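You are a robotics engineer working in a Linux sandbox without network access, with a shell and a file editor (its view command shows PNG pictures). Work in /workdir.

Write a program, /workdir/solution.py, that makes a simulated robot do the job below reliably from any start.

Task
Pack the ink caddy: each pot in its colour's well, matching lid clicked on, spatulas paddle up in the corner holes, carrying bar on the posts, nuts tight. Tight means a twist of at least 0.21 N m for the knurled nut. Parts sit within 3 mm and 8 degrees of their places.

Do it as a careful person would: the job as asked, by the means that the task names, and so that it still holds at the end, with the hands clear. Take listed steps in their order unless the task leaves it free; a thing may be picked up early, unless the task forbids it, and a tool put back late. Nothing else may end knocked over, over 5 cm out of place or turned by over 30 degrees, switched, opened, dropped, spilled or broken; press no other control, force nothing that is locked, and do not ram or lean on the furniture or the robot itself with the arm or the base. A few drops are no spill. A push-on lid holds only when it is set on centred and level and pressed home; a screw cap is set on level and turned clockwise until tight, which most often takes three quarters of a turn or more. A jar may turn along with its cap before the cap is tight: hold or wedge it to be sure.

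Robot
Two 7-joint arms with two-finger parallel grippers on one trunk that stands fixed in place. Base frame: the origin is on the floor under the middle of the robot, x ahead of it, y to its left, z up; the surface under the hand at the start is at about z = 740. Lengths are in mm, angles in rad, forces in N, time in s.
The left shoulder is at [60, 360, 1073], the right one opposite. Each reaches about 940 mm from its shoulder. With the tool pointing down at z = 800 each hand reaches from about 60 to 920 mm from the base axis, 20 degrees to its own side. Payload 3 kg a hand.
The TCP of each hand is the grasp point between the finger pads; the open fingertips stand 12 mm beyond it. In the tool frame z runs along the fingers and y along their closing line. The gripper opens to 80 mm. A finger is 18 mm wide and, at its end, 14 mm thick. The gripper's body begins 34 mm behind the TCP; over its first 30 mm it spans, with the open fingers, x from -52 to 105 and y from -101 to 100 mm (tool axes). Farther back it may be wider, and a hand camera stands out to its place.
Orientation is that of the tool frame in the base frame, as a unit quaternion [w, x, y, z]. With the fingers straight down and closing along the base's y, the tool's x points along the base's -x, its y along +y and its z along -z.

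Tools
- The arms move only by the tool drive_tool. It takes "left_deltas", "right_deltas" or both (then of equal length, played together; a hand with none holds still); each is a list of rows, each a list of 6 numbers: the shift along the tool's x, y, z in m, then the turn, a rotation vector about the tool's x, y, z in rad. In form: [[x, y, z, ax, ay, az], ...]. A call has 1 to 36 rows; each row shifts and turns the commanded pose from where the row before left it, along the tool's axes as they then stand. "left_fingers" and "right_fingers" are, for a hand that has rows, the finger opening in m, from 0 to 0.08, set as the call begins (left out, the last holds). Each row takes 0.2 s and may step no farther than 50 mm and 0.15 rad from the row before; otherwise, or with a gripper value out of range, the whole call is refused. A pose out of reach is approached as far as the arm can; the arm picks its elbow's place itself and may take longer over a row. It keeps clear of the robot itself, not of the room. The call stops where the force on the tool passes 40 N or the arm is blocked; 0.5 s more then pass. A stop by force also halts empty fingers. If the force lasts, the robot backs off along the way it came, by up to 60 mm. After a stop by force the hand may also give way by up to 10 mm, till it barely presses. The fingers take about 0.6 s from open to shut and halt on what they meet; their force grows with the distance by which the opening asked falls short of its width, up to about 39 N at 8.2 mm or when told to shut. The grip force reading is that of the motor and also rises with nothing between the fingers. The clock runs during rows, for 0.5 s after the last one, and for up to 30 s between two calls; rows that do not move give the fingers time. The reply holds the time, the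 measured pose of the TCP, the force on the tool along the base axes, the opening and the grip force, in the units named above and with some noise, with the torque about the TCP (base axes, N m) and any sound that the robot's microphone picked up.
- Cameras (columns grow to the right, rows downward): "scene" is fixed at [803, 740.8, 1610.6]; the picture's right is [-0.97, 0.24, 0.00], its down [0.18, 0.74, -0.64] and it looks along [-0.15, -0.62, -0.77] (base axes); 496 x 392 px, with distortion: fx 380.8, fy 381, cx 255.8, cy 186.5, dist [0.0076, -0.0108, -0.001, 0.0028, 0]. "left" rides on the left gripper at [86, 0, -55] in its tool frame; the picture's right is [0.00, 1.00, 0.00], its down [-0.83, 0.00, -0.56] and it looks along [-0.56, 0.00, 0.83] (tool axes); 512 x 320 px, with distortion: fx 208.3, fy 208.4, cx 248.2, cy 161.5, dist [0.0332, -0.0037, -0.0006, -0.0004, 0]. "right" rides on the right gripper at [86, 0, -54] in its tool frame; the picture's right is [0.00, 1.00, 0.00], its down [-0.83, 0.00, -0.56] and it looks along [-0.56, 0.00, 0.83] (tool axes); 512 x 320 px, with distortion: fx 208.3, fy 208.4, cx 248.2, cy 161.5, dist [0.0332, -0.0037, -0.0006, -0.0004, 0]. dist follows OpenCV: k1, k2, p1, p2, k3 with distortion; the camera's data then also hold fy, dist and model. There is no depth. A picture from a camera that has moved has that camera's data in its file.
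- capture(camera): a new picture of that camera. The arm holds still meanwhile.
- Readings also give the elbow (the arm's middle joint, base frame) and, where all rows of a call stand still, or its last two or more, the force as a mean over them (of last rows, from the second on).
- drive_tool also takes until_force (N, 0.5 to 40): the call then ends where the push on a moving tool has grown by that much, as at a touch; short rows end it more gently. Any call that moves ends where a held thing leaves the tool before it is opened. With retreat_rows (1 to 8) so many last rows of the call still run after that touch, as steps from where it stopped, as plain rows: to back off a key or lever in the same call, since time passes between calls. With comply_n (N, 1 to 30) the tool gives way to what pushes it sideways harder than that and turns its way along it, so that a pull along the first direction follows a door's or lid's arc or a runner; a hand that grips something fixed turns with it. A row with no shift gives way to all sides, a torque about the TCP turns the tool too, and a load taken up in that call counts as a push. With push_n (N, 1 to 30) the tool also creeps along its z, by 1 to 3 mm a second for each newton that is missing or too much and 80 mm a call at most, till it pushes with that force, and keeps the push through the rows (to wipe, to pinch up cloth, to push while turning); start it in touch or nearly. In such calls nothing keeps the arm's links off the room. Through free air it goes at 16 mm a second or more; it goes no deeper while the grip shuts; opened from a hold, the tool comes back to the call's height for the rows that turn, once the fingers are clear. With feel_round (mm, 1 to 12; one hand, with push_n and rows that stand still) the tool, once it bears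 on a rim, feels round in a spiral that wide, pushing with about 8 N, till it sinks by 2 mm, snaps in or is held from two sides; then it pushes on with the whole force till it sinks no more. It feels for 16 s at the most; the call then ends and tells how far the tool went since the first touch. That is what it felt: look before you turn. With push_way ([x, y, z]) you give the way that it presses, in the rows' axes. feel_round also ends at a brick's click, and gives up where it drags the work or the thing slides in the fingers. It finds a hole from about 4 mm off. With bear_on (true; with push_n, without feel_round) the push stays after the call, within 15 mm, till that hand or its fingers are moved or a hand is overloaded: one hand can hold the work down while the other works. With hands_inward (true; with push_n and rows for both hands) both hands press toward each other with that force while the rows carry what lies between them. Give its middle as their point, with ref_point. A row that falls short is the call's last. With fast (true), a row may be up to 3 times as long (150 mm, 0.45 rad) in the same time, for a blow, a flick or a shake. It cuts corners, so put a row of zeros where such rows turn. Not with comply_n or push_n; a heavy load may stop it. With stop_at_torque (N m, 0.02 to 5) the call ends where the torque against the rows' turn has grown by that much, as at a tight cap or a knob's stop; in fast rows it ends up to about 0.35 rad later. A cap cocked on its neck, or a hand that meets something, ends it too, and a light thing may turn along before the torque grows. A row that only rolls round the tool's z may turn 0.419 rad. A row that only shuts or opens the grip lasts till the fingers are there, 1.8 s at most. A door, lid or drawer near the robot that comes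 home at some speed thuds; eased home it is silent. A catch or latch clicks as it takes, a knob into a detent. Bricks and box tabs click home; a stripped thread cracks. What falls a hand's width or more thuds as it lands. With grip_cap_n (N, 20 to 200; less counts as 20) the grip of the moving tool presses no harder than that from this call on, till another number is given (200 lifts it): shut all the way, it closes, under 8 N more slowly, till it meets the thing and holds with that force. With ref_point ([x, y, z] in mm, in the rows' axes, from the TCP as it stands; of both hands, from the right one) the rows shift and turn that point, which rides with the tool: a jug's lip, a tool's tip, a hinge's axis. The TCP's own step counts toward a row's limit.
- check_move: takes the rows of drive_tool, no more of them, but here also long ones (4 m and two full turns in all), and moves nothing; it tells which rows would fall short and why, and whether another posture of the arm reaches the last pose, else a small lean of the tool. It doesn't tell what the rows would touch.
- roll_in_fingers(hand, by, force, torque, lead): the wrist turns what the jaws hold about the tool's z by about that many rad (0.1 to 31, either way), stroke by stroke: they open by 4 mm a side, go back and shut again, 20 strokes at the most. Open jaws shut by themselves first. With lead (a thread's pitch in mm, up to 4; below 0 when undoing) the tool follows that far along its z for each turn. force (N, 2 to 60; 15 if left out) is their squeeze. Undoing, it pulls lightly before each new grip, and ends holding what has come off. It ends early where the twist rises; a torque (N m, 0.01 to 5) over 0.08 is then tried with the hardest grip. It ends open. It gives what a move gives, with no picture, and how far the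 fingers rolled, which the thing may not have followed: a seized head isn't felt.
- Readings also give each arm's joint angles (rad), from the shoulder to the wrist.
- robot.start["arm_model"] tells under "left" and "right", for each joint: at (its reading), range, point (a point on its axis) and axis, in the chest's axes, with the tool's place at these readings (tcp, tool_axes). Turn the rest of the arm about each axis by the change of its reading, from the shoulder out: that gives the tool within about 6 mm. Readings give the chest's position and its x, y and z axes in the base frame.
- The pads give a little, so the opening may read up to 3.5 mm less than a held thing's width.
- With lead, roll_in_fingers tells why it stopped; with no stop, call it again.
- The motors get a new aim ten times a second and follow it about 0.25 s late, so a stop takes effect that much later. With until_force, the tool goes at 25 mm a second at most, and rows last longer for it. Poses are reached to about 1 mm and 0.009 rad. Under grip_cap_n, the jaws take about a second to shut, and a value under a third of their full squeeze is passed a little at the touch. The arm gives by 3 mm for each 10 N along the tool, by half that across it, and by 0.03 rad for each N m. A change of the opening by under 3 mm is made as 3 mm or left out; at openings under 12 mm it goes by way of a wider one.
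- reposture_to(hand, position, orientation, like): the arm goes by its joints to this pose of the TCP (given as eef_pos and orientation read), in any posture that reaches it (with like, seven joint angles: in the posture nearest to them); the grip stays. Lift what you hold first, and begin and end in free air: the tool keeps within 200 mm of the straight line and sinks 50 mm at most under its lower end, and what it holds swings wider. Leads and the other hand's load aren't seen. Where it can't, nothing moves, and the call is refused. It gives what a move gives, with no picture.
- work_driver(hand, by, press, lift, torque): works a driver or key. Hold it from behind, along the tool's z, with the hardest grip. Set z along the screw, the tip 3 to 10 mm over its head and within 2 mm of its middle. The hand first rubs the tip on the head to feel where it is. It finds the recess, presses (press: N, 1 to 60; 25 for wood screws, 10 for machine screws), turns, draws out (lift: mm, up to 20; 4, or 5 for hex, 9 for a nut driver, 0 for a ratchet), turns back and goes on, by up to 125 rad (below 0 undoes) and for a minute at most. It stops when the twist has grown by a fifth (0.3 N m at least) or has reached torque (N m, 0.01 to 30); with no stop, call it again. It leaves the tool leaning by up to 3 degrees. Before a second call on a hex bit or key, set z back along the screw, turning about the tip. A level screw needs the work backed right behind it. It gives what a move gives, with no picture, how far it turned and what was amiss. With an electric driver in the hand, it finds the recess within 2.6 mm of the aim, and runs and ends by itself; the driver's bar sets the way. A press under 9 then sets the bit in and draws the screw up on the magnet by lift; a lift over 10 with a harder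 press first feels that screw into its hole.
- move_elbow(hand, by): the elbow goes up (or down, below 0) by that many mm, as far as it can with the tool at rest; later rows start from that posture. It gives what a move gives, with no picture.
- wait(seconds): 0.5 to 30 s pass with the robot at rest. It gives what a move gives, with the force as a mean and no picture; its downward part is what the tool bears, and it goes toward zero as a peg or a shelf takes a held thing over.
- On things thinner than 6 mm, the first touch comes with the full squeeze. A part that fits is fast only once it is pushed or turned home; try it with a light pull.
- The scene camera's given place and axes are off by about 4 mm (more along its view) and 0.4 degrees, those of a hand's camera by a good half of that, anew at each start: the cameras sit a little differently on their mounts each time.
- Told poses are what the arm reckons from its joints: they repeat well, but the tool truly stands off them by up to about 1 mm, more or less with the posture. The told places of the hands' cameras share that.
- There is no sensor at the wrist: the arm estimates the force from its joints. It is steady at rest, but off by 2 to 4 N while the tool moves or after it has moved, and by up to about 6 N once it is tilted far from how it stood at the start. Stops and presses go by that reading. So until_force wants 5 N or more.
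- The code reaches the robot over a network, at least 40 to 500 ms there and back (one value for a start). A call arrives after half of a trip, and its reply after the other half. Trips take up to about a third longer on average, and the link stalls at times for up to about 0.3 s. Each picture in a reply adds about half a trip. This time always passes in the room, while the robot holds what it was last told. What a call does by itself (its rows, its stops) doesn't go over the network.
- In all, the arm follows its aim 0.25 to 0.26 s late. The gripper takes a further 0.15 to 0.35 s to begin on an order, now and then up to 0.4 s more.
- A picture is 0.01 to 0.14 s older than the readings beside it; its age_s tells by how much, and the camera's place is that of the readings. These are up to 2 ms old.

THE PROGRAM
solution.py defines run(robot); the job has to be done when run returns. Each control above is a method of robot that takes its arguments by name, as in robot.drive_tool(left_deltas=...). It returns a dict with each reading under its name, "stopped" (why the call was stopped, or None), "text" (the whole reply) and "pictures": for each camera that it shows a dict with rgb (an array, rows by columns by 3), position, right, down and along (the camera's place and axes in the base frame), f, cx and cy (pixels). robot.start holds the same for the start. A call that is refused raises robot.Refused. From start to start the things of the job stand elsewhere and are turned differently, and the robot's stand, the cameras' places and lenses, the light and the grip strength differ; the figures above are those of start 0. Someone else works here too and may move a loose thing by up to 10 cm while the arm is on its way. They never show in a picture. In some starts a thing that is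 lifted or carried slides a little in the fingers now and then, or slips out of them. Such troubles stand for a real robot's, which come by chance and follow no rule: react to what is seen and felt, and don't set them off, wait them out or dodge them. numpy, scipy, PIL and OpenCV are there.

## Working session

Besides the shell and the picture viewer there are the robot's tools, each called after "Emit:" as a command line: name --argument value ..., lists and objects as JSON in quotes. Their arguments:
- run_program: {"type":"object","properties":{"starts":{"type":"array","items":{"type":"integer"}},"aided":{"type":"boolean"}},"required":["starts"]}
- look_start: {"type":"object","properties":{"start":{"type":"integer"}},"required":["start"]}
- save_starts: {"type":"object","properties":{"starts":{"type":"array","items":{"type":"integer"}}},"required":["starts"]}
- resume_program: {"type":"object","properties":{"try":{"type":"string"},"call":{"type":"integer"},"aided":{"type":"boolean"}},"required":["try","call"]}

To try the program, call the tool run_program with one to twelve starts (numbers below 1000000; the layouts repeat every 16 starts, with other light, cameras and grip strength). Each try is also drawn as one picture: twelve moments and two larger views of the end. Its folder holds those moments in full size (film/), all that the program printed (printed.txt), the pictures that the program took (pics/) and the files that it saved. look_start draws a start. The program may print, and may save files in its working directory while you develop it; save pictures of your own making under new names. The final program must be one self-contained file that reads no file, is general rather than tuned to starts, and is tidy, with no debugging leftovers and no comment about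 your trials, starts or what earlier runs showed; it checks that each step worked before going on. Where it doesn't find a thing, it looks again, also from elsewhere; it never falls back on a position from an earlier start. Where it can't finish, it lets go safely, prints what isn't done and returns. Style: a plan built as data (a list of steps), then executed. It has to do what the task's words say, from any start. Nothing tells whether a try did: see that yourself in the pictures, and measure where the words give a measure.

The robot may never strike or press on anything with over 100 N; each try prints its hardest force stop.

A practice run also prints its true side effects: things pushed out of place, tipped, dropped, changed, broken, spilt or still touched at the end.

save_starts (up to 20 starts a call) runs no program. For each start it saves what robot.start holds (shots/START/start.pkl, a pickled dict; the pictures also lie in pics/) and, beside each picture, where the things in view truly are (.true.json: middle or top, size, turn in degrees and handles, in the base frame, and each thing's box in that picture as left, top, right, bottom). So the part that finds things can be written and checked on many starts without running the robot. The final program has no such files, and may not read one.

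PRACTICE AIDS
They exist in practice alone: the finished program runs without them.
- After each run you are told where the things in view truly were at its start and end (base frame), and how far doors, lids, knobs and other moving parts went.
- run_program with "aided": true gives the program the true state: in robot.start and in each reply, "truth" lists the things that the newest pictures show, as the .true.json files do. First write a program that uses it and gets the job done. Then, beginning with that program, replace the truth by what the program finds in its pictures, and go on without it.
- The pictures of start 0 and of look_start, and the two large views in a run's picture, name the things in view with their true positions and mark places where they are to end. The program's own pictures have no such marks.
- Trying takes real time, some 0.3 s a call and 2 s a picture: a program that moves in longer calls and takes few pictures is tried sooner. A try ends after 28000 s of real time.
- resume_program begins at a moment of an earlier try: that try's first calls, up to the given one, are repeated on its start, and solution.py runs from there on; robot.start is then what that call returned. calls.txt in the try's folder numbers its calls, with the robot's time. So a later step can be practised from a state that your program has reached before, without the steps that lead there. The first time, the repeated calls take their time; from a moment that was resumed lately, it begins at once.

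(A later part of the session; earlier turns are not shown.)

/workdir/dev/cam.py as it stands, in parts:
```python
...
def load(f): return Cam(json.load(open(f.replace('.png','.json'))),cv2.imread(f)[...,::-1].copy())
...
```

```bash
cd /workdir && sed -n 1,330p src/d_job.py
```

```text
# ---------------------------------------------------------------- the work

# frame: where a thing is to stand, on the caddy, on a pot or else in the base frame; entry: how far
# above that it begins to engage; turns: the ways it may be turned there, each with its cost;
# coaxial: whether the tool has to be on the thing's axis.
Place = namedtuple("Place", "on frame entry turns coaxial", defaults=[False])
Grasp = namedtuple("Grasp", "cost arm way tool")
Step = namedtuple("Step", "stage action thing place")

ANY_WAY = [(0, upright(0, 0, 0, yaw * DEG)) for yaw in range(0, 360, 10)]
LENGTHWISE = ANY_WAY[::18]
LENGTHWISE_FIRST = LENGTHWISE + [(30, turn) for _, turn in ANY_WAY]
PLAY, LOOK_HEIGHT, HOVER = 9, 65, 12
MOST_LEAN, MOST_LIFT, FLOOR_GAP = 56 * DEG, 9.6, 2.4
LID_SEAT, NUT_SEAT = 42.5, SHOULDER + 11
NUT_PITCH = 1.25


def lean_of(tool):
    return tilt_of(tool @ FINGERS_DOWN)


class Packer:
    """Finds the things and does the steps of the job."""

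    def __init__(self, robot):
        self.robot, self.bench = robot, Bench()
        self.arms = [Arm(robot, side) for side in ("right", "left")]
        self.held, self.grip, self.width = None, None, 0
        self.wells = {}

    # ------------------------------------------------------------ looking

    def use(self, arm):
        for other in self.arms:
            if other is not arm:
                other.park()
        self.arm = arm

    def look_at(self, target, twist, distance):
        self.arm.travel(self.arm.viewpoint(target, twist * DEG * self.arm.outward, distance),
                        within=10, opening=80)
        return self.arm.look()

    def locate_caddy(self):
        """Looks for the caddy in the first pictures, then from above the table."""
        def views():
            yield [View(picture) for picture in self.robot.start["pictures"].values()]
            for arm in self.arms:
                self.use(arm)
                yield [self.look_at((x, 150 * arm.outward, TABLE_Z), 45, 350) for x in (480, 720)]

        for group in views():
            found = max((find_caddy(view, (650, 0), (450, 650), np.arange(0, 360, 4) * DEG)
                         for view in group), key=lambda found: found.support * (found.count > 300))
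            if found.support > 0.5:
                return upright(*found.pose[:2, 3], BOARD_Z, yaw_of(found.pose))
        raise Trouble("the caddy is not found")

    def calibrate_arm(self):
        """Calibrates the arm's camera on the caddy; returns the pictures that this took."""
        bench, arm = self.bench, self.arm
        for twists in ((135, 45, -45, -135), (-120, -40, 40, 120)):
            target = bench.caddy.pose[:3, 3] + (0, 30 * arm.outward, DECK)
            views, lenses = [], []
            for twist, distance in zip(twists, (190, 150, 190, 150)):
                views.append(self.look_at(target, twist, distance))
                lenses.append(inverse(arm.tool) @ views[-1].told)
            try:
                arm.mount, bench.caddy.pose = calibrate(views, bench.caddy.pose)
            except Trouble:
                found = find_caddy(views[-2], target[:2], (300, 350), np.arange(0, 360, 4) * DEG)
                bench.caddy.pose = upright(*found.pose[:2, 3], BOARD_Z, yaw_of(found.pose))
                continue
            arm.lens = np.mean(lenses, axis=0)
            for view in views:
                view.set_mount(arm.mount)
            return views
        raise Trouble(f"the {arm.side} camera cannot be calibrated")

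    def side_views(self, twists=(-60, 45, 120)):
        """Pictures of the arm's side of the board and of the table in front of it."""
        middle, side = self.bench.caddy.pose[:3, 3], self.arm.outward
        targets = ((0, 320 * side, 20), (0, 320 * side, 20), (-190, 100 * side, 10))
        return [self.look_at(middle + target, twist, 240) for target, twist in zip(targets, twists)]

    def survey(self):
        bench, views = self.bench, []
        bench.caddy.pose = self.locate_caddy()
        for arm in self.arms:
            self.use(arm)
            views += self.calibrate_arm() + self.side_views()
        middle = bench.caddy.pose[:3, 3]
        guess = Chart(views, middle[:2], (450, 650), 3).match(
            BOARD.top(), TABLE_Z, yaws=np.arange(-30, 31) * DEG)[0][0]
        board = fit(BOARD, guess, views, (5, 5, 0, 0, 0, 0.02), reaches=(6, 4, 2, 2))
        if board.support < 0.3:
            raise Trouble("the board is not found")
        bench.board.pose = board.pose
        misfits = [colour_misfit(COLOURS, views, bench.caddy.pose @ pose((*well, 0)), WELL_PAINT)
                   for well in WELLS]
        self.wells = {list(COLOURS)[index]: well
                      for well, index in zip(WELLS, linear_sum_assignment(misfits)[1])}
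        bench.take_stock(views, middle - (50, 0, 0), (320, 560))
        self.hunt()

    def hunt(self):
        """Looks for what is missing: where it was last seen, then all over the table."""
        bench = self.bench
        for thing in bench.missing():
            if thing.pose is None and thing.last_seen is not None:
                at = np.append(thing.last_seen[:2], BOARD_Z + 20)
                if norm((at - self.arm.shoulder)[:2]) > 800:
                    self.use(min(self.arms, key=lambda arm: norm(at - arm.shoulder)))
                twists = sorted((-100, 0, 100), key=lambda twist: abs(
                    twist * DEG * self.arm.outward - self.arm.twist(self.arm.tool)))
                views = [self.look_at(at, twist, 220) for twist in twists]
                bench.check(views, at, 200)
                bench.take_stock(views, at, (200, 200))
        if bench.missing():
            views = []
            for arm in sorted(self.arms, key=lambda arm: arm is not self.arm):
                self.use(arm)
                views += self.side_views((-120, 0, 60))
                views.append(self.look_at(bench.caddy.pose[:3, 3] + DECK * UP, 0, 240))
            bench.check(views, bench.caddy.pose[:3, 3], 600)
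            bench.take_stock(views, bench.caddy.pose[:3, 3] - (50, 0, 0), (380, 620))
        for thing in bench.things:
            thing.last_seen = None

    def measure_grip(self, view):
        """Finds from a picture how the held thing sits in the fingers, and whether it has slid."""
        tool, thing = self.arm.tool, self.held
        others = self.bench.around(tool[:3, 3], 60, thing)
        still = fit(thing.shape, tool @ self.grip, [view], (0.5, 0.3, 0.4, 0.005, 0.008, 0.02), others, tool)
        swung = [tool @ pose(turn=(0, angle * DEG, 0)) @ self.grip for angle in range(-36, 37, 3)]
        shifts = lattice((9, 1), (0, 1), (12, 1)) @ tool[:3, :3].T
        slid = [fit(thing.shape, start, [view], (1, 0.3, 1.5, 0.01, 0.04, 0.02), others, tool)
                for start in search(thing.shape, swung, shifts, [view], others, count=3)]
        best = max([still] + slid, key=lambda found: found.support + 0.1 * (found is still))
        if best.support > thing.kind.sure:
            self.grip = inverse(tool) @ best.pose

    # ------------------------------------------------------------ choosing how to hold things

    def rate(self, arm, tools, width, thing):
        """What each tool pose costs in lean, turn, reach and room; infinite where it won't do."""
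        costs = np.full(len(tools), np.inf)
        spare = np.array([arm.spare_reach(tool) for tool in tools])
        usable = np.flatnonzero(spare > 0)
        if len(usable):
            hand = hand_points(width + PLAY)
            points = np.array([apply(tools[i], hand) for i in usable])
            room, gap = self.bench.clearance(points, thing), self.bench.floor_gap(points).min(axis=1)
            twists = np.array([arm.twist(tools[i]) for i in usable]) - arm.twist(arm.tool)
            leans = np.array([lean_of(tools[i]) for i in usable])
            cost = ((0.4 * leans + 0.02 * abs(twists)) / DEG + 3 * (9 - room).clip(0)
                    + 5 * (FLOOR_GAP - gap).clip(0) + 0.15 * (25 - spare[usable]).clip(0))
            costs[usable] = np.where((room > 2) & (gap > 1), cost, np.inf)
        return costs

    def grasp_tool(self, thing, hold, yaw, lean, roll):
        """The tool's pose for a hold, as much higher as the floor calls for and the pads allow."""
        tool = thing.pose @ upright(0, 0, 0, yaw * DEG) @ tool_pose(hold.middle, 0, lean * DEG, roll * DEG)
        finger = finger_points(hold.width + PLAY)
        fingers = apply(tool, np.vstack([finger, finger * (1, -1, 1)]))
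        lifts = np.linspace(hold.lift, MOST_LIFT, 12)[:, None] * unit(UP - tool[2, 1] * tool[:3, 1])
        gaps = self.bench.floor_gap(fingers + lifts[:, None]).min(axis=1)
        return pose(lifts[np.minimum(gaps, FLOOR_GAP).argmax()]) @ tool

    def grasps(self, thing):
        """The ways in which the arms can grip a thing, the cheapest first."""
        kind, found = thing.kind, []
        for hold, lean, roll in product(kind.holds, range(-176, 180, 8), kind.rolls):
            hand = tool_pose(hold.middle, 0, lean * DEG, roll * DEG)
            hands = {yaw: upright(0, 0, 0, yaw * DEG) @ hand for yaw in hold.yaws}
            ways = [(hold, yaw, lean, roll) for yaw in hands if lean_of(thing.pose @ hands[yaw]) < MOST_LEAN]
            if ways and kind.shape.distance(apply(hands[hold.yaws[0]], HAND_BODY)).min() > 4:
                tools = [self.grasp_tool(thing, *way) for way in ways]
                for arm in self.arms:
                    costs = self.rate(arm, tools, hold.width, thing) + hold.cost + 5 * (arm is not self.arm)
                    found.append(Grasp(costs.min(), arm, ways[costs.argmin()], tools[costs.argmin()]))
        return sorted((grasp for grasp in found if np.isfinite(grasp.cost)), key=lambda grasp: grasp.cost)

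    @staticmethod
    def grip_from(tool, thing, way):
        """How a thing sits in the fingers once they have shut on it and centred it."""
        hold, yaw = way[:2]
        grip = inverse(tool) @ thing.pose @ upright(0, 0, 0, yaw * DEG * thing.kind.round)
        return pose((0, -apply(grip, hold.middle[2] * UP)[1], 0)) @ grip

    @staticmethod
    def goal(thing, place, turn):
        frame = place.frame if place.on is None else place.on.pose @ place.frame
        if tilt_of(turn) < 0.01:
            return frame @ turn
        return settled(thing.shape, frame @ turn, frame[:2, 3], frame[2, 3])

    def placing(self, arm, thing, grip, width, place):
        """The cost of setting a thing down, and the best turn for that."""
        back = inverse(grip)
        options = [(extra, turn) for extra, turn in place.turns if lean_of(turn @ back) < MOST_LEAN]
        askew = norm(grip[:2, 3]) > 1.7 or max(lean_of(back), tilt_of(thing.pose)) > 3.5 * DEG
        if not options or place.coaxial and askew:
            return np.inf, None
        extras, turns = zip(*options)
        costs = self.rate(arm, [self.goal(thing, place, turn) @ back for turn in turns], width, thing) + extras
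        return costs.min(), turns[costs.argmin()]

    def choose(self, thing, grasps, places):
        """The best of the grasps to take a thing to one of the places, and that place; or None."""
        least, best = np.inf, None
        for (rank, place), grasp in product(enumerate(places), grasps):
            cost = grasp.cost + 2 * rank
            if cost < least:
                grip = self.grip_from(grasp.tool, thing, grasp.way)
                cost += self.placing(grasp.arm, thing, grip, grasp.way[0].width, place)[0]
            if cost < least:
                least, best = cost, (grasp, place)
        return best

    def free_places(self, thing):
        """Roomy places for a thing on the board or just before it, the handiest first."""
        bench, kind, ranked = self.bench, thing.kind, []
        tilts = kind.tilts + (90, -90) * (kind.round and bool(tilt_of(thing.pose) > 120 * DEG))
        turns = [(abs(tilt) * (0.2 + kind.round), turn @ pose(turn=(0, tilt * DEG, 0)))
                 for tilt in tilts for _, turn in (LENGTHWISE if kind is BARS else ANY_WAY[::2])]
        wanted = 45.0 if kind.round else 100.0
        yaw = wrap(yaw_of(bench.board.pose), np.pi)
        foot = apply(upright(0, 0, 0, yaw), (POT if kind is SPATULAS else kind.shape).edges[:, 0]) * (1, 1, 0)
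        shifts = lattice((330, 15), (420, 15), (0, 1))
        spots = apply(upright(*bench.board.pose[:3, 3], yaw), shifts[shifts[:, 0] < BOARD_HALF[0]])
        spots = spots[[all(norm((spot - arm.shoulder)[:2]) < 780 for arm in self.arms) for spot in spots]]
        points = spots[:, None] + foot[::3]
        outside = (np.abs(apply(inverse(bench.board.pose), points)[..., :2]) - BOARD_HALF).max(axis=-1)
        for z, fits in ((BOARD_Z, outside.max(axis=1) < -8), (TABLE_Z, outside.min(axis=1) > 35)):
            room = np.full(fits.sum(), wanted)
            for other in bench.around(bench.board.pose[:3, 3], 900, thing):
                room = np.minimum(room, other.distance(points[fits] + (BOARD_HEIGHT + 3) * UP).min(axis=1))
            ranked += [(norm(spot[:2] - thing.pose[:2, 3]) + 360 * (1 - free / wanted), upright(*spot[:2], z, yaw))
                       for spot, free in zip(spots[fits], room) if free > wanted / 3]
        ranked.sort(key=lambda entry: entry[0])
        return [Place(None, frame, 0, turns) for _, frame in ranked[:40:5]]

    # ------------------------------------------------------------ picking and placing

    def approach(self, thing, grasp):
        """Brings a hand over a thing and looks; returns the grasp if all is still as planned."""
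        bench, width = self.bench, grasp.way[0].width
        self.use(grasp.arm)
        self.arm.travel(raised(grasp.tool, LOOK_HEIGHT), opening=width + PLAY + 12)
        view = self.arm.look()
        found = bench.measure(thing, [thing.pose], [view], 7.5)
        if found.support < 0.8 * thing.kind.sure:
            thing.lose()
            return None
        thing.pose = found.pose
        bench.check([view], grasp.tool[:3, 3], 150, thing)
        tool = self.grasp_tool(thing, *grasp.way)
        if apart(tool, grasp.tool) > 12 or norm(turn_of(inverse(tool) @ grasp.tool)) > 0.4 or bench.lost():
            return None
        return grasp._replace(tool=tool) if np.isfinite(self.rate(self.arm, [tool], width, thing)[0]) else None

    def holds(self):
        return abs(self.arm.opening - self.width + 1) < 3.5

    def pick(self, thing, grasp):
        arm, self.width = self.arm, grasp.way[0].width
        arm.move(raised(grasp.tool, LOOK_HEIGHT - 15), opening=self.width + PLAY)
        arm.lower(arm.tool[2, 3] - grasp.tool[2, 3])
        if arm.tool[2, 3] > grasp.tool[2, 3] + 3:
            raise Trouble(f"the hand met something above the {thing}")
        arm.shut()
        if not self.holds():
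            thing.lose()
            raise Trouble(f"the fingers missed the {thing}")
        self.held, self.grip = thing, self.grip_from(arm.tool, thing, grasp.way)
        thing.packed = False

    def carry(self, goal):
        """Takes the held thing to the goal, as high as what lies on the way calls for."""
        arm, thing, bench = self.arm, self.held, self.bench
        load = np.vstack([apply(self.grip, thing.shape.edges[:, 0]), hand_points(self.width)[::2]])
        count = 3 + int(apart(arm.tool, goal) / 14 + 8 * norm(turn_of(inverse(arm.tool) @ goal))
                        + 8 * abs(arm.twist(goal) - arm.twist(arm.tool)))
        height = max(arm.tool[2, 3] + 15, goal[2, 3])
        for tool in arm.between(arm.tool, goal, np.linspace(0, 1, count)):
            points = apply(tool, load) - tool[2, 3] * UP
            while min(bench.clearance(points + height * UP, thing), bench.floor_gap(points + height * UP).min()) < 11:
                height += 4
        arm.travel(goal, height, step=36)

    def aim(self, place, turn):
        """Looks and corrects until the held thing hangs right over its place."""
        arm, thing = self.arm, self.held
        for _ in range(4):
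            view = arm.look()
            self.measure_grip(view)
            thing.pose = arm.tool @ self.grip
            if place.on and not self.bench.measure_caddy(view):
                raise Trouble("the caddy is not where it was")
            cost, turn = self.placing(arm, thing, self.grip, self.width, place._replace(turns=[(0, turn)]))
            if not np.isfinite(cost):
                raise Trouble(f"the {thing} has shifted too far in the fingers")
            hover = raised(self.goal(thing, place, turn) @ inverse(self.grip), place.entry + HOVER)
            change = inverse(arm.tool) @ hover
            arm.move(hover, step=20)
            if norm(change[:3, 3]) < 5 and norm(turn_of(change)) < 0.05:
                return
        raise Trouble(f"the {thing} does not keep still in the fingers")

    def insert(self, place):
        """Carries the held thing to a place and lowers it until it bears there; returns its pose."""
        arm, thing = self.arm, self.held
        cost, turn = self.placing(arm, thing, self.grip, self.width, place)
        if not np.isfinite(cost):
            raise Trouble(f"the {thing} cannot be set down as it is held")
        self.carry(raised(self.goal(thing, place, turn) @ inverse(self.grip), place.entry + HOVER))
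        allowed = min(place.entry / 2, 5) if place.on else 8

        def gap():
            return (arm.tool @ self.grip)[2, 3] - goal[2, 3]

        for radius in (0, 0, 3, 5) if place.on else (0, 0):
            self.aim(place, turn)
            goal, hover = self.goal(thing, place, turn), arm.tool
            touched = arm.lower(place.entry + HOVER + 8, step=3)
```

```bash
cd /workdir && sed -n 331,700p src/d_job.py
```

```text
            if radius and gap() > allowed:
                arm.feel_round(radius)
            if not self.holds():
                raise Trouble(f"the {thing} has slipped out of the fingers")
            if place.on and abs(gap()) > 1.5:
                self.measure_grip(arm.look())
            if touched and gap() < allowed:
                return goal
            arm.move(raised(arm.tool, hover[2, 3] - arm.tool[2, 3]), step=20)
        raise Trouble(f"the {thing} does not go into its place")

    def let_go(self, frame):
        thing, self.held = self.held, None
        thing.pose = frame
        self.arm.drive(opening=max(self.width + PLAY, self.arm.opening))
        self.arm.move(raised(self.arm.tool, LOOK_HEIGHT), within=15, step=25)

    def confirm(self, thing, place):
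        """Looks whether a thing that was let go stands as it should."""
        bench, view = self.bench, self.arm.look()
        thing.packed = place.on is not None
        if thing.packed:
            bench.measure_caddy(view)
        goal = thing.pose
        guesses = [goal]
        if not thing.packed and tilt_of(goal) < 45 * DEG:
            guesses = [upright(*place.frame[:3, 3], yaw_of(goal))]
        found = bench.measure(thing, guesses, [view], 2.5 if thing.packed else 12.5)
        if found.support < (0.7 if thing.packed else 1) * thing.kind.sure:
            thing.lose()
            raise Trouble(f"the {thing} is not where it was let go")
        thing.pose = found.pose
        if thing.packed and (norm(found.pose[:3, 3] - goal[:3, 3]) > 3 or tilt_of(found.pose) > 8 * DEG):
            thing.packed = False
            raise Trouble(f"the {thing} does not sit right")

    def set_down(self, place):
        thing = self.held
        self.let_go(self.insert(place))
        self.confirm(thing, place)

    def find(self, thing):
        """Makes sure that it is known where a thing is, and looks for what has just gone astray."""
        if thing.pose is None or self.bench.lost():
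            self.hunt()
        if thing.pose is None:
            raise Trouble(f"the {thing} is not found")

    def fetch(self, thing, place):
        """Gets a thing into a hand that can take it to the place, or to a free one if that is None.

        Where no grasp serves, it is first set down elsewhere. Returns the place.
        """
        for _ in range(6):
            self.find(thing)
            grasps = self.grasps(thing)
            choice = self.choose(thing, grasps, [place] if place else [])
            choice = choice or self.choose(thing, grasps, self.free_places(thing))
            if not choice:
                raise Trouble(f"the {thing} cannot be gripped where it is")
            grasp, target = self.approach(thing, choice[0]), choice[1]
            if grasp:
                self.pick(thing, grasp)
                if place is None or target is place:
                    return target
                self.set_down(target)
        raise Trouble(f"the {thing} cannot be fetched")

    def recover(self):
        """After trouble: frees the hand, setting down what it holds, and lifts it clear."""
        arm, thing = self.arm, self.held
        arm.drive()
        if thing and self.holds():
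            thing.pose = arm.tool @ self.grip
            places = [place for place in self.free_places(thing)
                      if np.isfinite(self.placing(arm, thing, self.grip, self.width, place)[0])]
            for place in places[:3]:
                with suppress(Trouble):
                    if self.held and self.holds():
                        return self.set_down(place)
        if self.held:
            if self.holds():
                arm.lower(arm.tool[2, 3] - TABLE_Z)
            self.held, thing.pose = None, arm.tool @ self.grip
            thing.lose()
        arm.drive(opening=max(arm.opening, self.width) + 5)
        arm.drive(raised(arm.tool, max(0, TRAVEL_Z - arm.tool[2, 3])), step=25)

    # ------------------------------------------------------------ the steps

    def lay_aside(self, bar, _):
        """Moves the bar away from the caddy while the hand can still get at it."""
        self.find(bar)
        if self.bench.caddy.distance(apply(bar.pose, BAR.edges[:, 0])).min() < 90:
            self.seat(bar, None)

    def seat(self, thing, place):
        self.set_down(self.fetch(thing, place))

    def click_on(self, lid, place):
        """Sets a lid on its pot and presses it home with the shut fingers."""
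        self.fetch(lid, place)
        arm = self.arm
        arm.clicked = False
        self.set_down(place)
        tips = apply(arm.tool, hand_points(0))
        tip = tips[tips[:, 2] < tips[:, 2].min() + 0.5].mean(axis=0)
        above = pose(apply(lid.pose, (0, 0, 19)) - tip) @ arm.tool
        for force in (30, 34):
            if not arm.clicked:
                arm.shut()
                arm.move(raised(above, 20), above)
                arm.lower(35, force, step=2)
                arm.drive(raised(arm.tool, 50), step=25)
        if not arm.clicked:
            lid.packed = False
            raise Trouble(f"the {lid} does not click on")

    def screw_on(self, nut, place):
        """Sets a nut on its stud and turns it down until it is tight."""
        self.fetch(nut, place)
        arm = self.arm
        seated = raised(self.insert(place), NUT_SEAT - place.frame[2, 3])
        for _ in range(8):
            stop = arm.roll(12.5, force=15, torque=0.3, lead=NUT_PITCH)
            if stop:
                break
        if "nothing" in stop:
            raise Trouble("the nut has come off its stud")
        if "torque" not in stop or (arm.tool @ self.grip)[2, 3] > seated[2, 3] + 4:
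            arm.roll(-31, force=30, torque=0.5, lead=-NUT_PITCH)
            arm.roll(-15, force=30, torque=0.5, lead=-NUT_PITCH)
            arm.shut()
            raise Trouble("the nut does not run down its stud")
        arm.roll(0.8, force=60, torque=0.4, lead=NUT_PITCH)
        self.let_go(seated)
        self.confirm(nut, place)

    def plan(self):
        """The job as a list of steps."""
        bench, caddy = self.bench, self.bench.caddy
        bar = bench.all_of(BARS)[0]
        pairs = sorted(zip(bench.all_of(POTS), bench.all_of(LIDS)),
                       key=lambda pair: apply(caddy.pose, (*self.wells[pair[0].colour], 0))[1])

        def socket(at, foot, mouth, turns=ANY_WAY, coaxial=False):
            return Place(caddy, pose((*at, foot)), mouth - foot, turns, coaxial)

        def paired(kind, seats):
            things, spots = bench.all_of(kind), apply(caddy.pose, [(*seat, 0) for seat in seats])
            ways = [[0 if thing.pose is None else norm(thing.pose[:3, 3] - spot) ** 2 for thing in things]
                    for spot in spots]
            order = sorted(zip(*linear_sum_assignment(ways)), key=lambda pair: spots[pair[0], 1])
            return [(things[j], seats[i]) for i, j in order]

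        return [
            Step(0, self.lay_aside, bar, None),
            *[Step(1, self.seat, pot, socket(self.wells[pot.colour], FLOOR, DECK)) for pot, _ in pairs],
            *[Step(2, self.click_on, lid, Place(pot, pose(LID_SEAT * UP), 8, ANY_WAY)) for pot, lid in pairs[::-1]],
            *[Step(3, self.seat, spatula, socket(hole, FLOOR, DECK, LENGTHWISE_FIRST))
              for spatula, hole in paired(SPATULAS, HOLES)],
            Step(4, self.seat, bar, socket((0, 0), SHOULDER, STUD_TIP, LENGTHWISE)),
            *[Step(5, self.screw_on, nut, socket(post, STUD_TIP - 3, STUD_TIP, coaxial=True))
              for nut, post in paired(NUTS, POSTS)[::-1]],
        ]

    def attempt(self, step):
        """Tries a step twice; returns the trouble if it fails both times."""
        for _ in range(2):
            try:
                return step.action(step.thing, step.place)
            except Trouble as error:
                trouble = error
                self.recover()
        return trouble

    def execute(self, steps):
        """Does the steps stage by stage, coming back to those that failed."""
        for stage in sorted({step.stage for step in steps}):
            pending = [step for step in steps if step.stage == stage]
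            for _ in range(3):
                troubles = [self.attempt(step) for step in pending]
                pending = [step for step, trouble in zip(pending, troubles) if trouble]
            if pending and pending[0].place:
                raise next(filter(None, troubles))


def run(robot):
    packer = Packer(robot)
    try:
        packer.survey()
        packer.execute(packer.plan())
    except (Trouble, robot.Refused) as trouble:
        print("Giving up:", trouble)
        packer.recover()
    packer.arm.drive(raised(packer.arm.tool, max(0, TRAVEL_Z + 80 - packer.arm.tool[2, 3])), opening=80)
    undone = [str(thing) for thing in packer.bench.things if not thing.packed]
    print("Not done: " + ", ".join(undone) if undone else "The caddy is packed.")
```

```bash
cd /workdir && ls dev runs runs/* | head -120; cat dev/lab.py; cat dev/t_plan.py; cat dev/tr.sh dev/f.sh dev/pics.py dev/stats.py
```

```text
dev:
ba.py
base0.py
build.sh
cam.py
f.sh
he.pkl
hook.py
lab.py
mont.py
mounts.pkl
pics.py
sect.py
shots.py
stats.py
t_b.py
t_bar.py
t_cad.py
t_cad2.py
t_cal.py
t_cmd.py
t_cmd2.py
t_coarse.py
t_dbg.py
t_det.py
t_det2.py
t_dims.py
t_dims2.py
t_och.py
t_plan.py
t_sp.py
t_sp2.py
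t_sp3.py
t_stock.py
tags.py
tr.sh
views.pkl
x_survey.py

runs:
002_start1
003_start0
004_start6
005_start6
006_start6
007_start6
008_start10
008_start14
008_start6
008_start9
009_start2
009_start3
009_start6
009_start8
010_start17
010_start2
010_start20
010_start25
010_start30
010_start6
011_start100
011_start101
011_start102
011_start103
011_start104
011_start105
011_start106
011_start107
011_start108
011_start109
011_start110
011_start2

runs/002_start1:
pics

runs/003_start0:
calls.txt
film
film.png
log.pkl
pics
printed.txt
solution.py

runs/004_start6:
calls.txt
film
film.png
log.pkl
pics
printed.txt
solution.py

runs/005_start6:
calls.txt
film
film.png
log.pkl
pics
printed.txt
solution.py

runs/006_start6:
calls.txt
film
film.png
log.pkl
pics
printed.txt
solution.py

runs/007_start6:
calls.txt
film
film.png
log.pkl
pics
printed.txt
solution.py
import time,pickle,json,glob,sys,os
for _f in sorted(glob.glob('src/[a-z]_*.py')): exec(compile(open(_f).read(),_f,'exec'))
np.set_printoptions(precision=2,suppress=True,linewidth=220)
def truth(s):
    d={}
    for f in sorted(glob.glob(f'shots/{s%16}/pics/*.true.json')):
        for t in json.load(open(f))['things']: d[(t['name'],tuple(t['centre']))]=t
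    return list(d.values())
def true_caddy(s):
    b=[t for t in truth(s) if 'bar' in t['name']][0]['centre']; return upright(b[0]-132,b[1],BOARD_Z)
class Stub:
    def __init__(s,start): s.start=start
    def capture(s,camera): return s.next
def load_views(run):
    log=pickle.load(open(f'runs/{run}/log.pkl','rb')); st=Stub(log[0][2]); arms={h:Arm(st,h) for h in('left','right')}; out=[]
    for i,(n,kw,r) in enumerate(log):
        if n=='capture' and kw['camera']!='scene':
            st.next=r; a=arms[kw['camera']]; v=a.look(); v.side=a.side; v.i=i; v.tool=a.tool; v.opening=a.opening; out.append(v)
        elif n not in('capture','check_move'):
            for a in arms.values(): a.read(r)
    return log,arms,out
def draw(view,items,scale=3,crop=None,others=(),size=None):
    """items: (shape,pose)"""
    im=view.rgb[...,::-1].astype(np.uint8)
    if crop is not None:
        c=view.pixels(np.array(crop[0],float)); h=crop[1]*view.focal[0]/max(30,((crop[0]-view.eye)@view.camera[:3,2])); scale=(size or 300)/(2*h); o=c-h; W=H=size or 300
    else: o=np.zeros(2); H,W=[int(x*scale) for x in im.shape[:2]]
    M=np.array([[scale,0,-o[0]*scale],[0,scale,-o[1]*scale]]); im=cv2.warpAffine(im,M,(W,H),flags=cv2.INTER_CUBIC)
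    for sh,fr in items:
        P,T=view.outline(sh,fr,others)
        if len(P):
            for u in (view.pixels(P)-o)*scale: cv2.circle(im,(int(u[0]*16),int(u[1]*16)),14,(255,255,0),-1,cv2.LINE_AA,4)
    cv2.putText(im,str(getattr(view,'i','')),(3,13),0,0.45,(0,255,255),1)
    return im
def sheet(ims,cols,name='view/a.png'):
    ims=list(ims)
    while len(ims)%cols: ims.append(np.zeros_like(ims[0]))
    cv2.imwrite(name,np.vstack([np.hstack(ims[i:i+cols]) for i in range(0,len(ims),cols)]))
def old_views(run):
    log=pickle.load(open(f'runs/{run}/log.pkl','rb')); st=Stub(pickle.load(open('shots/6/start.pkl','rb'))); arms={h:Arm(st,h) for h in('left','right')}; he=pickle.load(open('dev/he.pkl','rb')); out={}
    for h,d in (('left',he[:6]),('right',he[6:])): arms[h].mount=pose(d[:3],d[3:]/1000)
    for i,l in enumerate(log):
        if l['cam']=='scene': continue
        a=arms[l['cam']]; a.read(l); st.next=l; v=a.look(); v.side=a.side; v.i=i; v.tool=a.tool; v.opening=a.opening; v.tag=l['tag']; out[i]=v
    return out
def survey_views(s):
    log,arms,views=load_views(f'008_start{s}')
    for v,(i,h,m) in zip(views,pickle.load(open('dev/mounts.pkl','rb'))[s]): v.set_mount(m)
    return views
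def pic(run,i,cam):
    f=f'runs/{run}/pics/{i:03d}_{cam}'; d=json.load(open(f+'.json')); d['rgb']=cv2.imread(f+'.png')[...,::-1]; return d
def raw_views(run,s):
    """views from the pics folder alone, with mounts calibrated anew"""
    start=pickle.load(open(f'shots/{s%16}/start.pkl','rb')); st=Stub(start); arms={h:Arm(st,h) for h in('left','right')}
    fs=sorted((int(os.path.basename(f).split('_')[0]),f.split('_')[-1][:-4]) for f in glob.glob(f'runs/{run}/pics/*.png') if 'scene' not in f)
    fs=[f for f in fs if f[0]]
    def get(i,opening=80):
        h=dict(fs)[i]; a=arms[h]; a.opening=opening; st.next={'pictures':{h:pic(run,i,h)}}; v=a.look(); v.i=i; v.side=h; v.tool=a.tool; return v
    cad={}
    for h,a in arms.items():
        a.mount,cad[h]=calibrate([get(i) for i,c in [f for f in fs if f[1]==h][:4]],true_caddy(s))
    return get,fs,cad
class Run:
    """a logged run: r.view(call) gives the calibrated View of that capture"""
    def __init__(s,run):
        s.run=run; s.log=pickle.load(open(f'runs/{run}/log.pkl','rb')); s.n=int(run.split('start')[1])
        fs=sorted((int(os.path.basename(f).split('_')[0]),f) for f in glob.glob(f'runs/{run}/pics/*.png'))
        caps=[i for i,l in enumerate(s.log) if l[0]=='capture']; s.files=dict(zip(caps,[f for k,f in fs if k]))
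        for c,p in s.log[0][2]['pictures'].items(): p['rgb']=cv2.imread(f'runs/{run}/pics/000_{c}.png')[...,::-1]
        s.stub=Stub(s.log[0][2]); s.arms={h:Arm(s.stub,h) for h in('left','right')}; s.caddy={}
        for h,a in s.arms.items():
            try: a.mount,s.caddy[h]=calibrate([s.view(i) for i in caps if s.log[i][1]['camera']==h and i<40][:4],true_caddy(s.n))
            except Trouble: pass
    def reply(s,i):
        n,kw,r=s.log[i]
        if n=='capture': r['pictures'][kw['camera']]['rgb']=cv2.imread(s.files[i])[...,::-1]
        return r
    def view(s,i):
        h=s.log[i][1]['camera']; a=s.arms[h]; j=max(k for k in range(i) if s.log[k][0] not in('capture','check_move')); a.read(s.log[j][2])
        s.stub.next=s.reply(i); v=a.look(); v.i=i; v.side=h; v.tool=a.tool; v.opening=a.opening; return v
exec(open('dev/lab.py').read())
np.set_printoptions(precision=0)
def T(t): return f"y{heading(t)/DEG:.0f} l{lean_of(t)/DEG:.0f} z{t[2,3]:.0f}"
def setup(s):
    st=Stub(pickle.load(open(f'shots/{s}/start.pkl','rb'))); p=Packer(st); b=p.bench; c=true_caddy(s); b.caddy.pose=c; b.board.pose=c@pose((-10,0,-12))
    p.wells=dict(zip(['pink','black','green','blue','yellow','red'],WELLS))
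    for q in truth(s):
        n=q['name']; k=SPATULAS if 'spat' in n else POTS if 'pot' in n else LIDS if 'lid' in n else BARS
        t=[t for t in b.all_of(k) if t.pose is None and (t.colour or '') in n][0]; t.pose=upright(*q['centre'][:2],760 if k is BARS else 752); b.note_fixtures(t)
    b.all_of(LIDS)[5].pose=c@pose((60,-225,0)); b.all_of(NUTS)[0].pose=c@pose((-193,-40,-12))
    b.all_of(NUTS)[1].pose=settled(NUT,untwisted(pose(turn=(0,-np.pi/2 if s%2 else 23.5*DEG,0))),c[:2,3]+(-192,40),740)
    return p
def simulate(p,step,verbose=False):
    t=step.thing; line=str(t)[:3]+t.kind.name[0]; bad=False
    for n in range(5):
        gs=p.grasps(t); ch=p.choose(t,gs,[step.place] if step.place else []) or p.choose(t,gs,p.free_places(t))
        if not ch: return line+' NONE',9
        g,place=ch; p.arm=g.arm; g.arm.tool=g.tool; grip=p.grip_from(g.tool,t,g.way); cost,turn=p.placing(g.arm,t,grip,g.way[0].width,place); goal=p.goal(t,place,turn); tool=goal@inverse(grip); g.arm.tool=tool
        line+=f" {g.arm.side[0]}{g.cost+cost:.0f}"+(f"({g.way[0].middle[0] or ''}{g.way[2:]} {T(g.tool)}>{T(tool)})" if lean_of(g.tool)>.01 or lean_of(tool)>.01 else '')+('' if place is step.place else f" via{goal[:3,3]}t{tilt_of(goal)/DEG:.0f}")
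        t.pose=goal if tilt_of(goal)<.1 or tilt_of(goal)>.8 else upright(*place.frame[:3,3],yaw_of(goal))
        if t.kind.round: t.pose=untwisted(t.pose)
        if place is step.place or not step.place: return line,n
    return line+' LOOP',9
if __name__=='__main__' and len(sys.argv)>1 and sys.argv[0].endswith('t_plan.py'):
  for s in map(int,sys.argv[1:]):
    p=setup(s); t0=time.time(); out=[simulate(p,step)[0] for step in p.plan()]
    print(s,round(time.time()-t0),' | '.join(o for o in out if 'via' in o or 'NONE' in o or 'LOOP' in o or o.startswith(('car','spa')) and '(' in o))
#!/bin/bash
# tr.sh run... : troubles with their step
for r in "$@"; do echo "=== $r"; grep -n '^!!\|^==' runs/$r/trace.txt | cut -c1-100 | awk '/!!/{if(p!="")print p; p=""; print; next}{p=$0}' | head -${N:-40}; done
#!/bin/bash
sed -n "$2p" runs/$1/trace.txt | sed 's/^ *//; s/stopped in row \([0-9]*\) ([a-z]* hand): the force on the tool changed by as much as was asked/TOUCH\1/; s/\[ */[/g; s/  */ /g' | cut -c1-${3:-230}
import sys,glob,cv2,os,pickle,numpy as np
"""pics.py scale cols run:idx ... -> view/a.png (idx: python expr of call numbers)"""
sc,cols=float(sys.argv[1]),int(sys.argv[2]); ims=[]
for a in sys.argv[3:]:
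    run,idx=a.split(':',1); idx=eval(idx); idx=[idx] if isinstance(idx,int) else idx
    log=pickle.load(open(f'runs/{run}/log.pkl','rb')); fs=sorted((int(os.path.basename(f).split('_')[0]),f) for f in glob.glob(f'runs/{run}/pics/*.png'))
    files=dict(zip([i for i,l in enumerate(log) if l[0]=='capture'],[f for k,f in fs if k]))
    for i in idx:
        if i in files:
            im=cv2.resize(cv2.imread(files[i]),(int(512*sc),int(320*sc)),interpolation=cv2.INTER_CUBIC if sc>1 else cv2.INTER_AREA)
            cv2.putText(im,f"{run[9:]}#{i}",(4,14),0,0.5,(0,255,255),1); ims.append(im)
while len(ims)%cols: ims.append(np.zeros_like(ims[0]))
cv2.imwrite('view/a.png',np.vstack([np.hstack(ims[i:i+cols]) for i in range(0,len(ims),cols)])); print(len(ims))
import sys,re,glob
for run in sys.argv[1:]:
    out=[]; n=0
    for l in open(f'runs/{run}/trace.txt'):
        if l.startswith('=='): w=l.split(); name=w[2][:3]+(w[3][0] if w[3][0].isalpha() else ''); n=0
        if 'pick ' in l: n=0
        if 'force=7' in l or 'feel' in l or 'round=' in l: n+=1
        if 'inserted' in l: out.append(f"{name}{n-1 if n>2 else ''}"+('' if max(abs(float(x)) for x in re.findall(r'-?\d+\.\d*',l))<1.6 else re.sub(r' +',' ',l[12:-1])))
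        if 'TROUBLE' in l: out.append(f"{name}!{n-1}")
    print(run,' '.join(out))
```

View /workdir/start0/pics/000_scene.png

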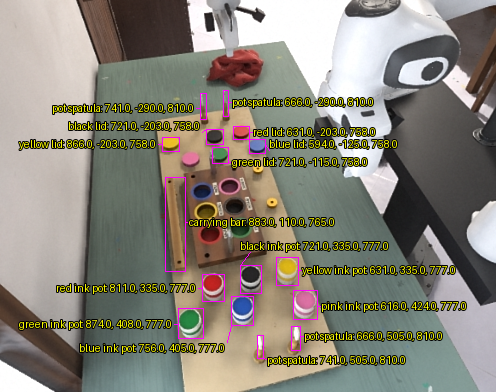

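```bash
cd /workdir && for r in 100 105 101; do echo == $r; grep -n 'by=\|inserted\|screw_on' runs/011_start$r/trace.txt | tail -n +24 | sed 's/^ *//; s/\[ */[/g; s/  */ /g' | cut -c1-330 | head -24; done
```

```text
== 100
511: #288 t754 l n0 [750.5 245.9 873.8 y-98.1 t1.0] F[2.4, 0.3, -1.3] o45.7 by=12.5 force=15 torque=0.3 lead=1.25 fingers rolled: 0.96 strokes: 2 stopped: the twist at the wrist rose to the torque asked for
512: #289 t766 l n0 [750.3 245.5 873.7 y-103.6 t0.6] F[1.9, -0.2, -1.8] o42.5 by=0.8 force=60 torque=0.4 lead=1.25 fingers rolled: 0.017 strokes: 2 stopped: the twist at the wrist rose to the torque asked for
519:== screw_on nut [580.0 41.3 752.1 y0.0 t0.0]
541: inserted d[-0.3 0.2 -0.5]
542: #307 t844 l n0 [750.4 -26.6 876.4 y-126.0 t0.7] F[1.4, -0.6, -1.4] o45.2 by=12.5 force=15 torque=0.3 lead=1.25 fingers rolled: 12.497 strokes: 6
543: #308 t897 l n0 [750.9 -25.9 875.0 y-122.8 t1.5] F[2.0, 0.3, -2.6] o45.5 by=12.5 force=15 torque=0.3 lead=1.25 fingers rolled: 12.497 strokes: 6
544: #309 t948 l n0 [750.5 -26.0 874.6 y-120.0 t2.1] F[2.1, 0.2, -1.2] o42.7 by=12.5 force=15 torque=0.3 lead=1.25 fingers rolled: 12.497 strokes: 6
545: #310 t963 l n0 [749.5 -24.2 874.9 y-113.1 t2.2] F[1.0, 1.2, -2.1] o43.4 by=12.5 force=15 torque=0.3 lead=1.25 fingers rolled: 0.908 strokes: 2 stopped: the twist at the wrist rose to the torque asked for
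546: #311 t1032 l n0 [747.7 -26.8 878.0 y77.8 t1.6] F[2.6, 0.2, -2.5] o43.4 by=-31 force=30 torque=0.5 lead=-1.25 fingers rolled: -15.882 strokes: 6
547: #312 t1094 l n0 [747.4 -27.0 880.6 y78.3 t1.2] F[1.8, 0.6, -2.8] o42.5 by=-15 force=30 torque=0.5 lead=-1.25 fingers rolled: -12.566 strokes: 5
565:== screw_on nut None
706:== screw_on nut None
810:== screw_on nut None
840:== screw_on nut None
869:== screw_on nut None
== 105
543: #308 t790 l n0 [700.9 150.7 866.1 y-39.6 t1.8] F[-0.3, 0.7, 1.1] o0.0 by=12.5 force=15 torque=0.3 lead=1.25 fingers rolled: 10.367 strokes: 5 stopped: the grip shut on nothing
550:== screw_on nut None
626:== screw_on nut [466.3 -149.4 740.1 y0.0 t0.0]
648: inserted d[0.7 0.6 0.2]
654:== screw_on nut [587.6 -200.3 752.0 y0.0 t0.0]
675: inserted d[-0. -0.4 0.4]
681:== screw_on nut None
712:== screw_on nut [792.6 -2.1 755.7 y-178.1 t23.5]
718:== screw_on nut [586.8 -201.4 752.1 y0.0 t0.0]
740: inserted d[0.2 0.1 0.7]
746:== screw_on nut [588.7 -200.3 752.0 y0.0 t0.0]
767: inserted d[0.1 0.1 0.1]
773:== screw_on nut [792.6 -2.1 755.7 y-178.1 t23.5]
779:== screw_on nut [792.6 -2.1 755.7 y-178.1 t23.5]
785:== screw_on nut [587.0 -200.3 752.0 y0.0 t0.0]
806: inserted d[0.4 -0.3 0.1]
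812:== screw_on nut [586.8 -200.8 752.0 y0.0 t0.0]
833: inserted d[-0.4 0.2 0.3]
== 101
533: #300 t764 l n0 [652.1 246.5 869.2 y-149.4 t0.9] F[-0.6, 0.2, -0.3] o42.6 by=12.5 force=15 torque=0.3 lead=1.25 fingers rolled: 0.209 strokes: 2 stopped: the twist at the wrist rose to the torque asked for
534: #301 t776 l n0 [652.2 246.6 869.1 y-151.0 t0.6] F[0.8, 0.4, -0.8] o42.2 by=0.8 force=60 torque=0.4 lead=1.25 fingers rolled: 0.017 strokes: 2 stopped: the twist at the wrist rose to the torque asked for
541:== screw_on nut [482.4 -48.3 751.8 y0.0 t0.0]
555: inserted d[-0.2 -0.2 -0.3]
556: #314 t848 l n0 [651.4 -26.0 874.1 y173.5 t0.9] F[-0.1, -0.1, -0.9] o42.6 by=12.5 force=15 torque=0.3 lead=1.25 fingers rolled: 12.497 strokes: 5
557: #315 t901 l n0 [650.7 -25.9 870.9 y177.1 t1.0] F[-0.1, -1.3, -0.6] o42.6 by=12.5 force=15 torque=0.3 lead=1.25 fingers rolled: 12.497 strokes: 5
558: #316 t953 l n0 [651.9 -25.9 868.2 y-179.8 t0.7] F[0.1, -0.5, 0.0] o42.6 by=12.5 force=15 torque=0.3 lead=1.25 fingers rolled: 12.497 strokes: 5
559: #317 t966 l n0 [652.0 -26.1 868.2 y163.8 t0.6] F[-0.9, 0.2, -0.8] o42.6 by=12.5 force=15 torque=0.3 lead=1.25 fingers rolled: 0.192 strokes: 2 stopped: the twist at the wrist rose to the torque asked for
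560: #318 t980 l n0 [651.9 -26.2 868.0 y154.5 t0.7] F[-0.7, 0.1, -0.2] o42.2 by=0.8 force=60 torque=0.4 lead=1.25 fingers rolled: 0.017 strokes: 2 stopped: the twist at the wrist rose to the torque asked for
```

```bash
cd /workdir && python3 - <<'E'
import pickle
log=pickle.load(open('runs/011_start101/log.pkl','rb'))
for i,(n,kw,r) in enumerate(log):
    if n=='roll_in_fingers':
        print(i,kw,[k for k in r.keys()]); print(r['text']); break
E
```

```text
297 {'hand': 'left', 'by': 12.5, 'force': 15, 'torque': 0.3, 'lead': 1.25} ['stopped', 'text', 't', 'left_eef_pos', 'left_orientation', 'left_contact_force', 'left_mean force', 'left_moment', 'left_opening', 'left_gripper_force', 'left_joint angles', 'left_elbow', 'right_eef_pos', 'right_orientation', 'right_contact_force', 'right_mean force', 'right_moment', 'right_opening', 'right_gripper_force', 'right_joint angles', 'right_elbow', 'chest position', 'chest axes', 'fingers rolled', 'strokes', 'pictures']
t: 646.2
left_eef_pos: [652.0, 246.2, 874.1]
left_orientation: [-0.008, 0.929, 0.37, 0.003]
left_contact_force: [0.4, 0.6, -0.7]
left_mean force: [0.33, 0.81, -0.62]
left_moment: [-0.16, -0.01, -0.01]
left_opening: 42.6
left_gripper_force: 0.0
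left_joint angles: [-0.236, 0.478, 0.442, 2.009, -0.328, 0.724, -1.97]
left_elbow: [274.1, 375.0, 1319.0]
right_eef_pos: [400.7, -559.6, 1047.3]
right_orientation: [-0.001, 0.257, 0.966, 0.002]
right_contact_force: [0.4, -0.6, 0.8]
right_mean force: [0.36, -0.58, 0.83]
right_moment: [0.1, -0.05, -0.08]
right_opening: 27.2
right_gripper_force: 0.2
right_joint angles: [-0.278, -0.452, -0.243, 2.583, -0.12, 1.005, 0.087]
right_elbow: [-9.0, -360.9, 1392.2]
chest position: [0.0, 0.0, 1073.0]
chest axes: [[1.0, 0.0, 0.0], [0.0, 1.0, 0.0], [0.0, 0.0, 1.0]]
fingers rolled: 12.497
strokes: 6
```

```bash
cd /workdir && python3 - <<'E'
import pickle,glob
for f in sorted(glob.glob('runs/01[01]_*/log.pkl')):
    log=pickle.load(open(f,'rb')); line=''
    prev=None
    for i,(n,kw,r) in enumerate(log):
        if n=='roll_in_fingers':
            h=kw['hand']
            if prev!='roll_in_fingers': line+=f"\n   z0={last[h+'_eef_pos'][2]:.1f}"
            line+=f" | {r['fingers rolled']:.1f}{'!' if r['stopped'] else ''} z{r[h+'_eef_pos'][2]:.1f} o{r[h+'_opening']:.0f}"
        if n!='capture': last=r
        prev=n
    print(f.split('/')[1],line)
E
```

```text
010_start17 
   z0=888.8 | 12.5 z886.6 o42 | 12.5 z882.8 o42 | 12.5 z880.6 o42 | 0.2! z880.9 o42
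   z0=877.8 | 12.5 z876.1 o46 | 12.5 z874.3 o46 | 12.5 z872.2 o44 | 0.9! z871.9 o42
010_start2 
010_start20 
   z0=877.7 | 12.5 z874.7 o46 | 12.5 z872.0 o46 | 12.5 z870.8 o46 | 1.0! z871.0 o46
   z0=877.5 | 12.5 z874.6 o46 | 12.5 z872.5 o46 | 11.8! z869.9 o46
010_start25 
   z0=877.1 | 12.5 z875.2 o43 | 12.5 z872.9 o43 | 12.5 z871.3 o43 | 0.2! z871.3 o43
   z0=877.3 | 12.5 z874.9 o43 | 12.5 z873.9 o43 | 12.5 z872.3 o43 | 0.2! z872.2 o43
010_start30 
   z0=888.7 | 12.5 z886.1 o42 | 12.5 z882.9 o42 | 12.5 z880.0 o42 | 0.2! z880.0 o42
   z0=885.5 | 0.7! z883.2 o0 | 0.0! z883.2 o0 | 0.0! z883.2 o0 | 0.0! z883.2 o0 | 0.0! z883.2 o0 | 0.0! z883.2 o0 | 0.0! z883.2 o0 | 0.0! z883.2 o0
010_start6 
   z0=876.7 | 12.5 z874.1 o45 | 12.5 z871.5 o46 | 12.5 z868.1 o42 | 0.8! z868.1 o43
   z0=877.7 | 12.5 z875.2 o46 | 12.5 z873.2 o46 | 12.5 z871.5 o46 | 1.0! z871.5 o45
011_start100 
   z0=878.2 | 12.5 z876.3 o46 | 12.5 z874.4 o46 | 12.5 z873.7 o46 | 1.0! z873.8 o46 | 0.0! z873.7 o42
   z0=878.1 | 12.5 z876.4 o45 | 12.5 z875.0 o46 | 12.5 z874.6 o43 | 0.9! z874.9 o43 | -15.9 z878.0 o43 | -12.6 z880.6 o42
011_start101 
   z0=877.2 | 12.5 z874.1 o43 | 12.5 z871.6 o43 | 12.5 z869.3 o43 | 0.2! z869.2 o43 | 0.0! z869.1 o42
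   z0=877.1 | 12.5 z874.1 o43 | 12.5 z870.9 o43 | 12.5 z868.2 o43 | 0.2! z868.2 o43 | 0.0! z868.0 o42
011_start102 
   z0=877.1 | 12.5 z875.4 o46 | 12.5 z873.6 o46 | 12.5 z873.2 o45 | 0.8! z873.4 o45 | 0.8 z873.7 o44
   z0=877.3 | 12.5 z875.7 o45 | 12.5 z874.2 o45 | 12.5 z872.2 o44 | 0.0! z872.3 o43 | 0.0! z872.4 o43
011_start103 
   z0=877.1 | 12.5 z874.5 o46 | 12.5 z871.6 o43 | 12.5 z870.8 o43 | 0.0! z870.8 o44 | 0.0! z870.9 o42
   z0=876.9 | 12.5 z873.9 o44 | 12.5 z871.7 o43 | 12.5 z869.9 o43 | 0.4! z869.5 o43 | 0.0! z869.5 o42
011_start104 
011_start105 
   z0=877.6 | 12.5 z874.7 o42 | 12.5 z871.1 o42 | 10.4! z866.1 o0
011_start106 
   z0=878.5 | 12.5 z876.7 o42 | 12.5 z874.2 o42 | 12.5 z872.4 o43 | 0.2! z872.3 o42 | 0.0! z872.3 o42
   z0=877.6 | 12.5 z876.0 o45 | 12.5 z874.5 o45 | 12.5 z872.5 o44 | 7.1 z873.6 o43 | 4.9! z873.8 o45 | 0.0! z874.0 o42
011_start107 
011_start108 
   z0=876.5 | 12.5 z874.8 o43 | 12.5 z874.4 o42 | 12.5 z873.7 o42 | 0.2! z873.8 o42 | -16.4 z876.4 o42 | -15.0 z879.7 o42
011_start109 
   z0=877.1 | 12.5 z875.7 o43 | 12.5 z873.9 o42 | 12.5 z873.0 o42 | 0.2! z872.9 o42 | 0.0! z872.8 o42
   z0=878.8 | 12.5 z876.9 o42 | 12.5 z874.5 o42 | 12.5 z872.3 o42 | 0.2! z872.3 o42 | 0.0! z872.3 o42
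011_start110 
   z0=877.4 | 12.5 z875.2 o45 | 12.5 z872.9 o42 | 12.5 z871.3 o42 | 0.4! z871.4 o42 | 0.0! z871.5 o42
   z0=877.3 | 12.5 z875.0 o46 | 12.5 z872.9 o46 | 12.5 z871.7 o46 | 0.7! z871.6 o46 | 0.8 z871.5 o43
011_start2 
   z0=876.7 | 12.5 z874.2 o46 | 12.5 z871.7 o46 | 12.5 z868.4 o46 | 0.8! z868.5 o46 | 0.8 z868.2 o44
   z0=878.0 | 12.5 z875.8 o46 | 12.5 z873.8 o46 | 12.5 z871.9 o42 | 0.8! z871.9 o43 | 0.0! z871.8 o43
```

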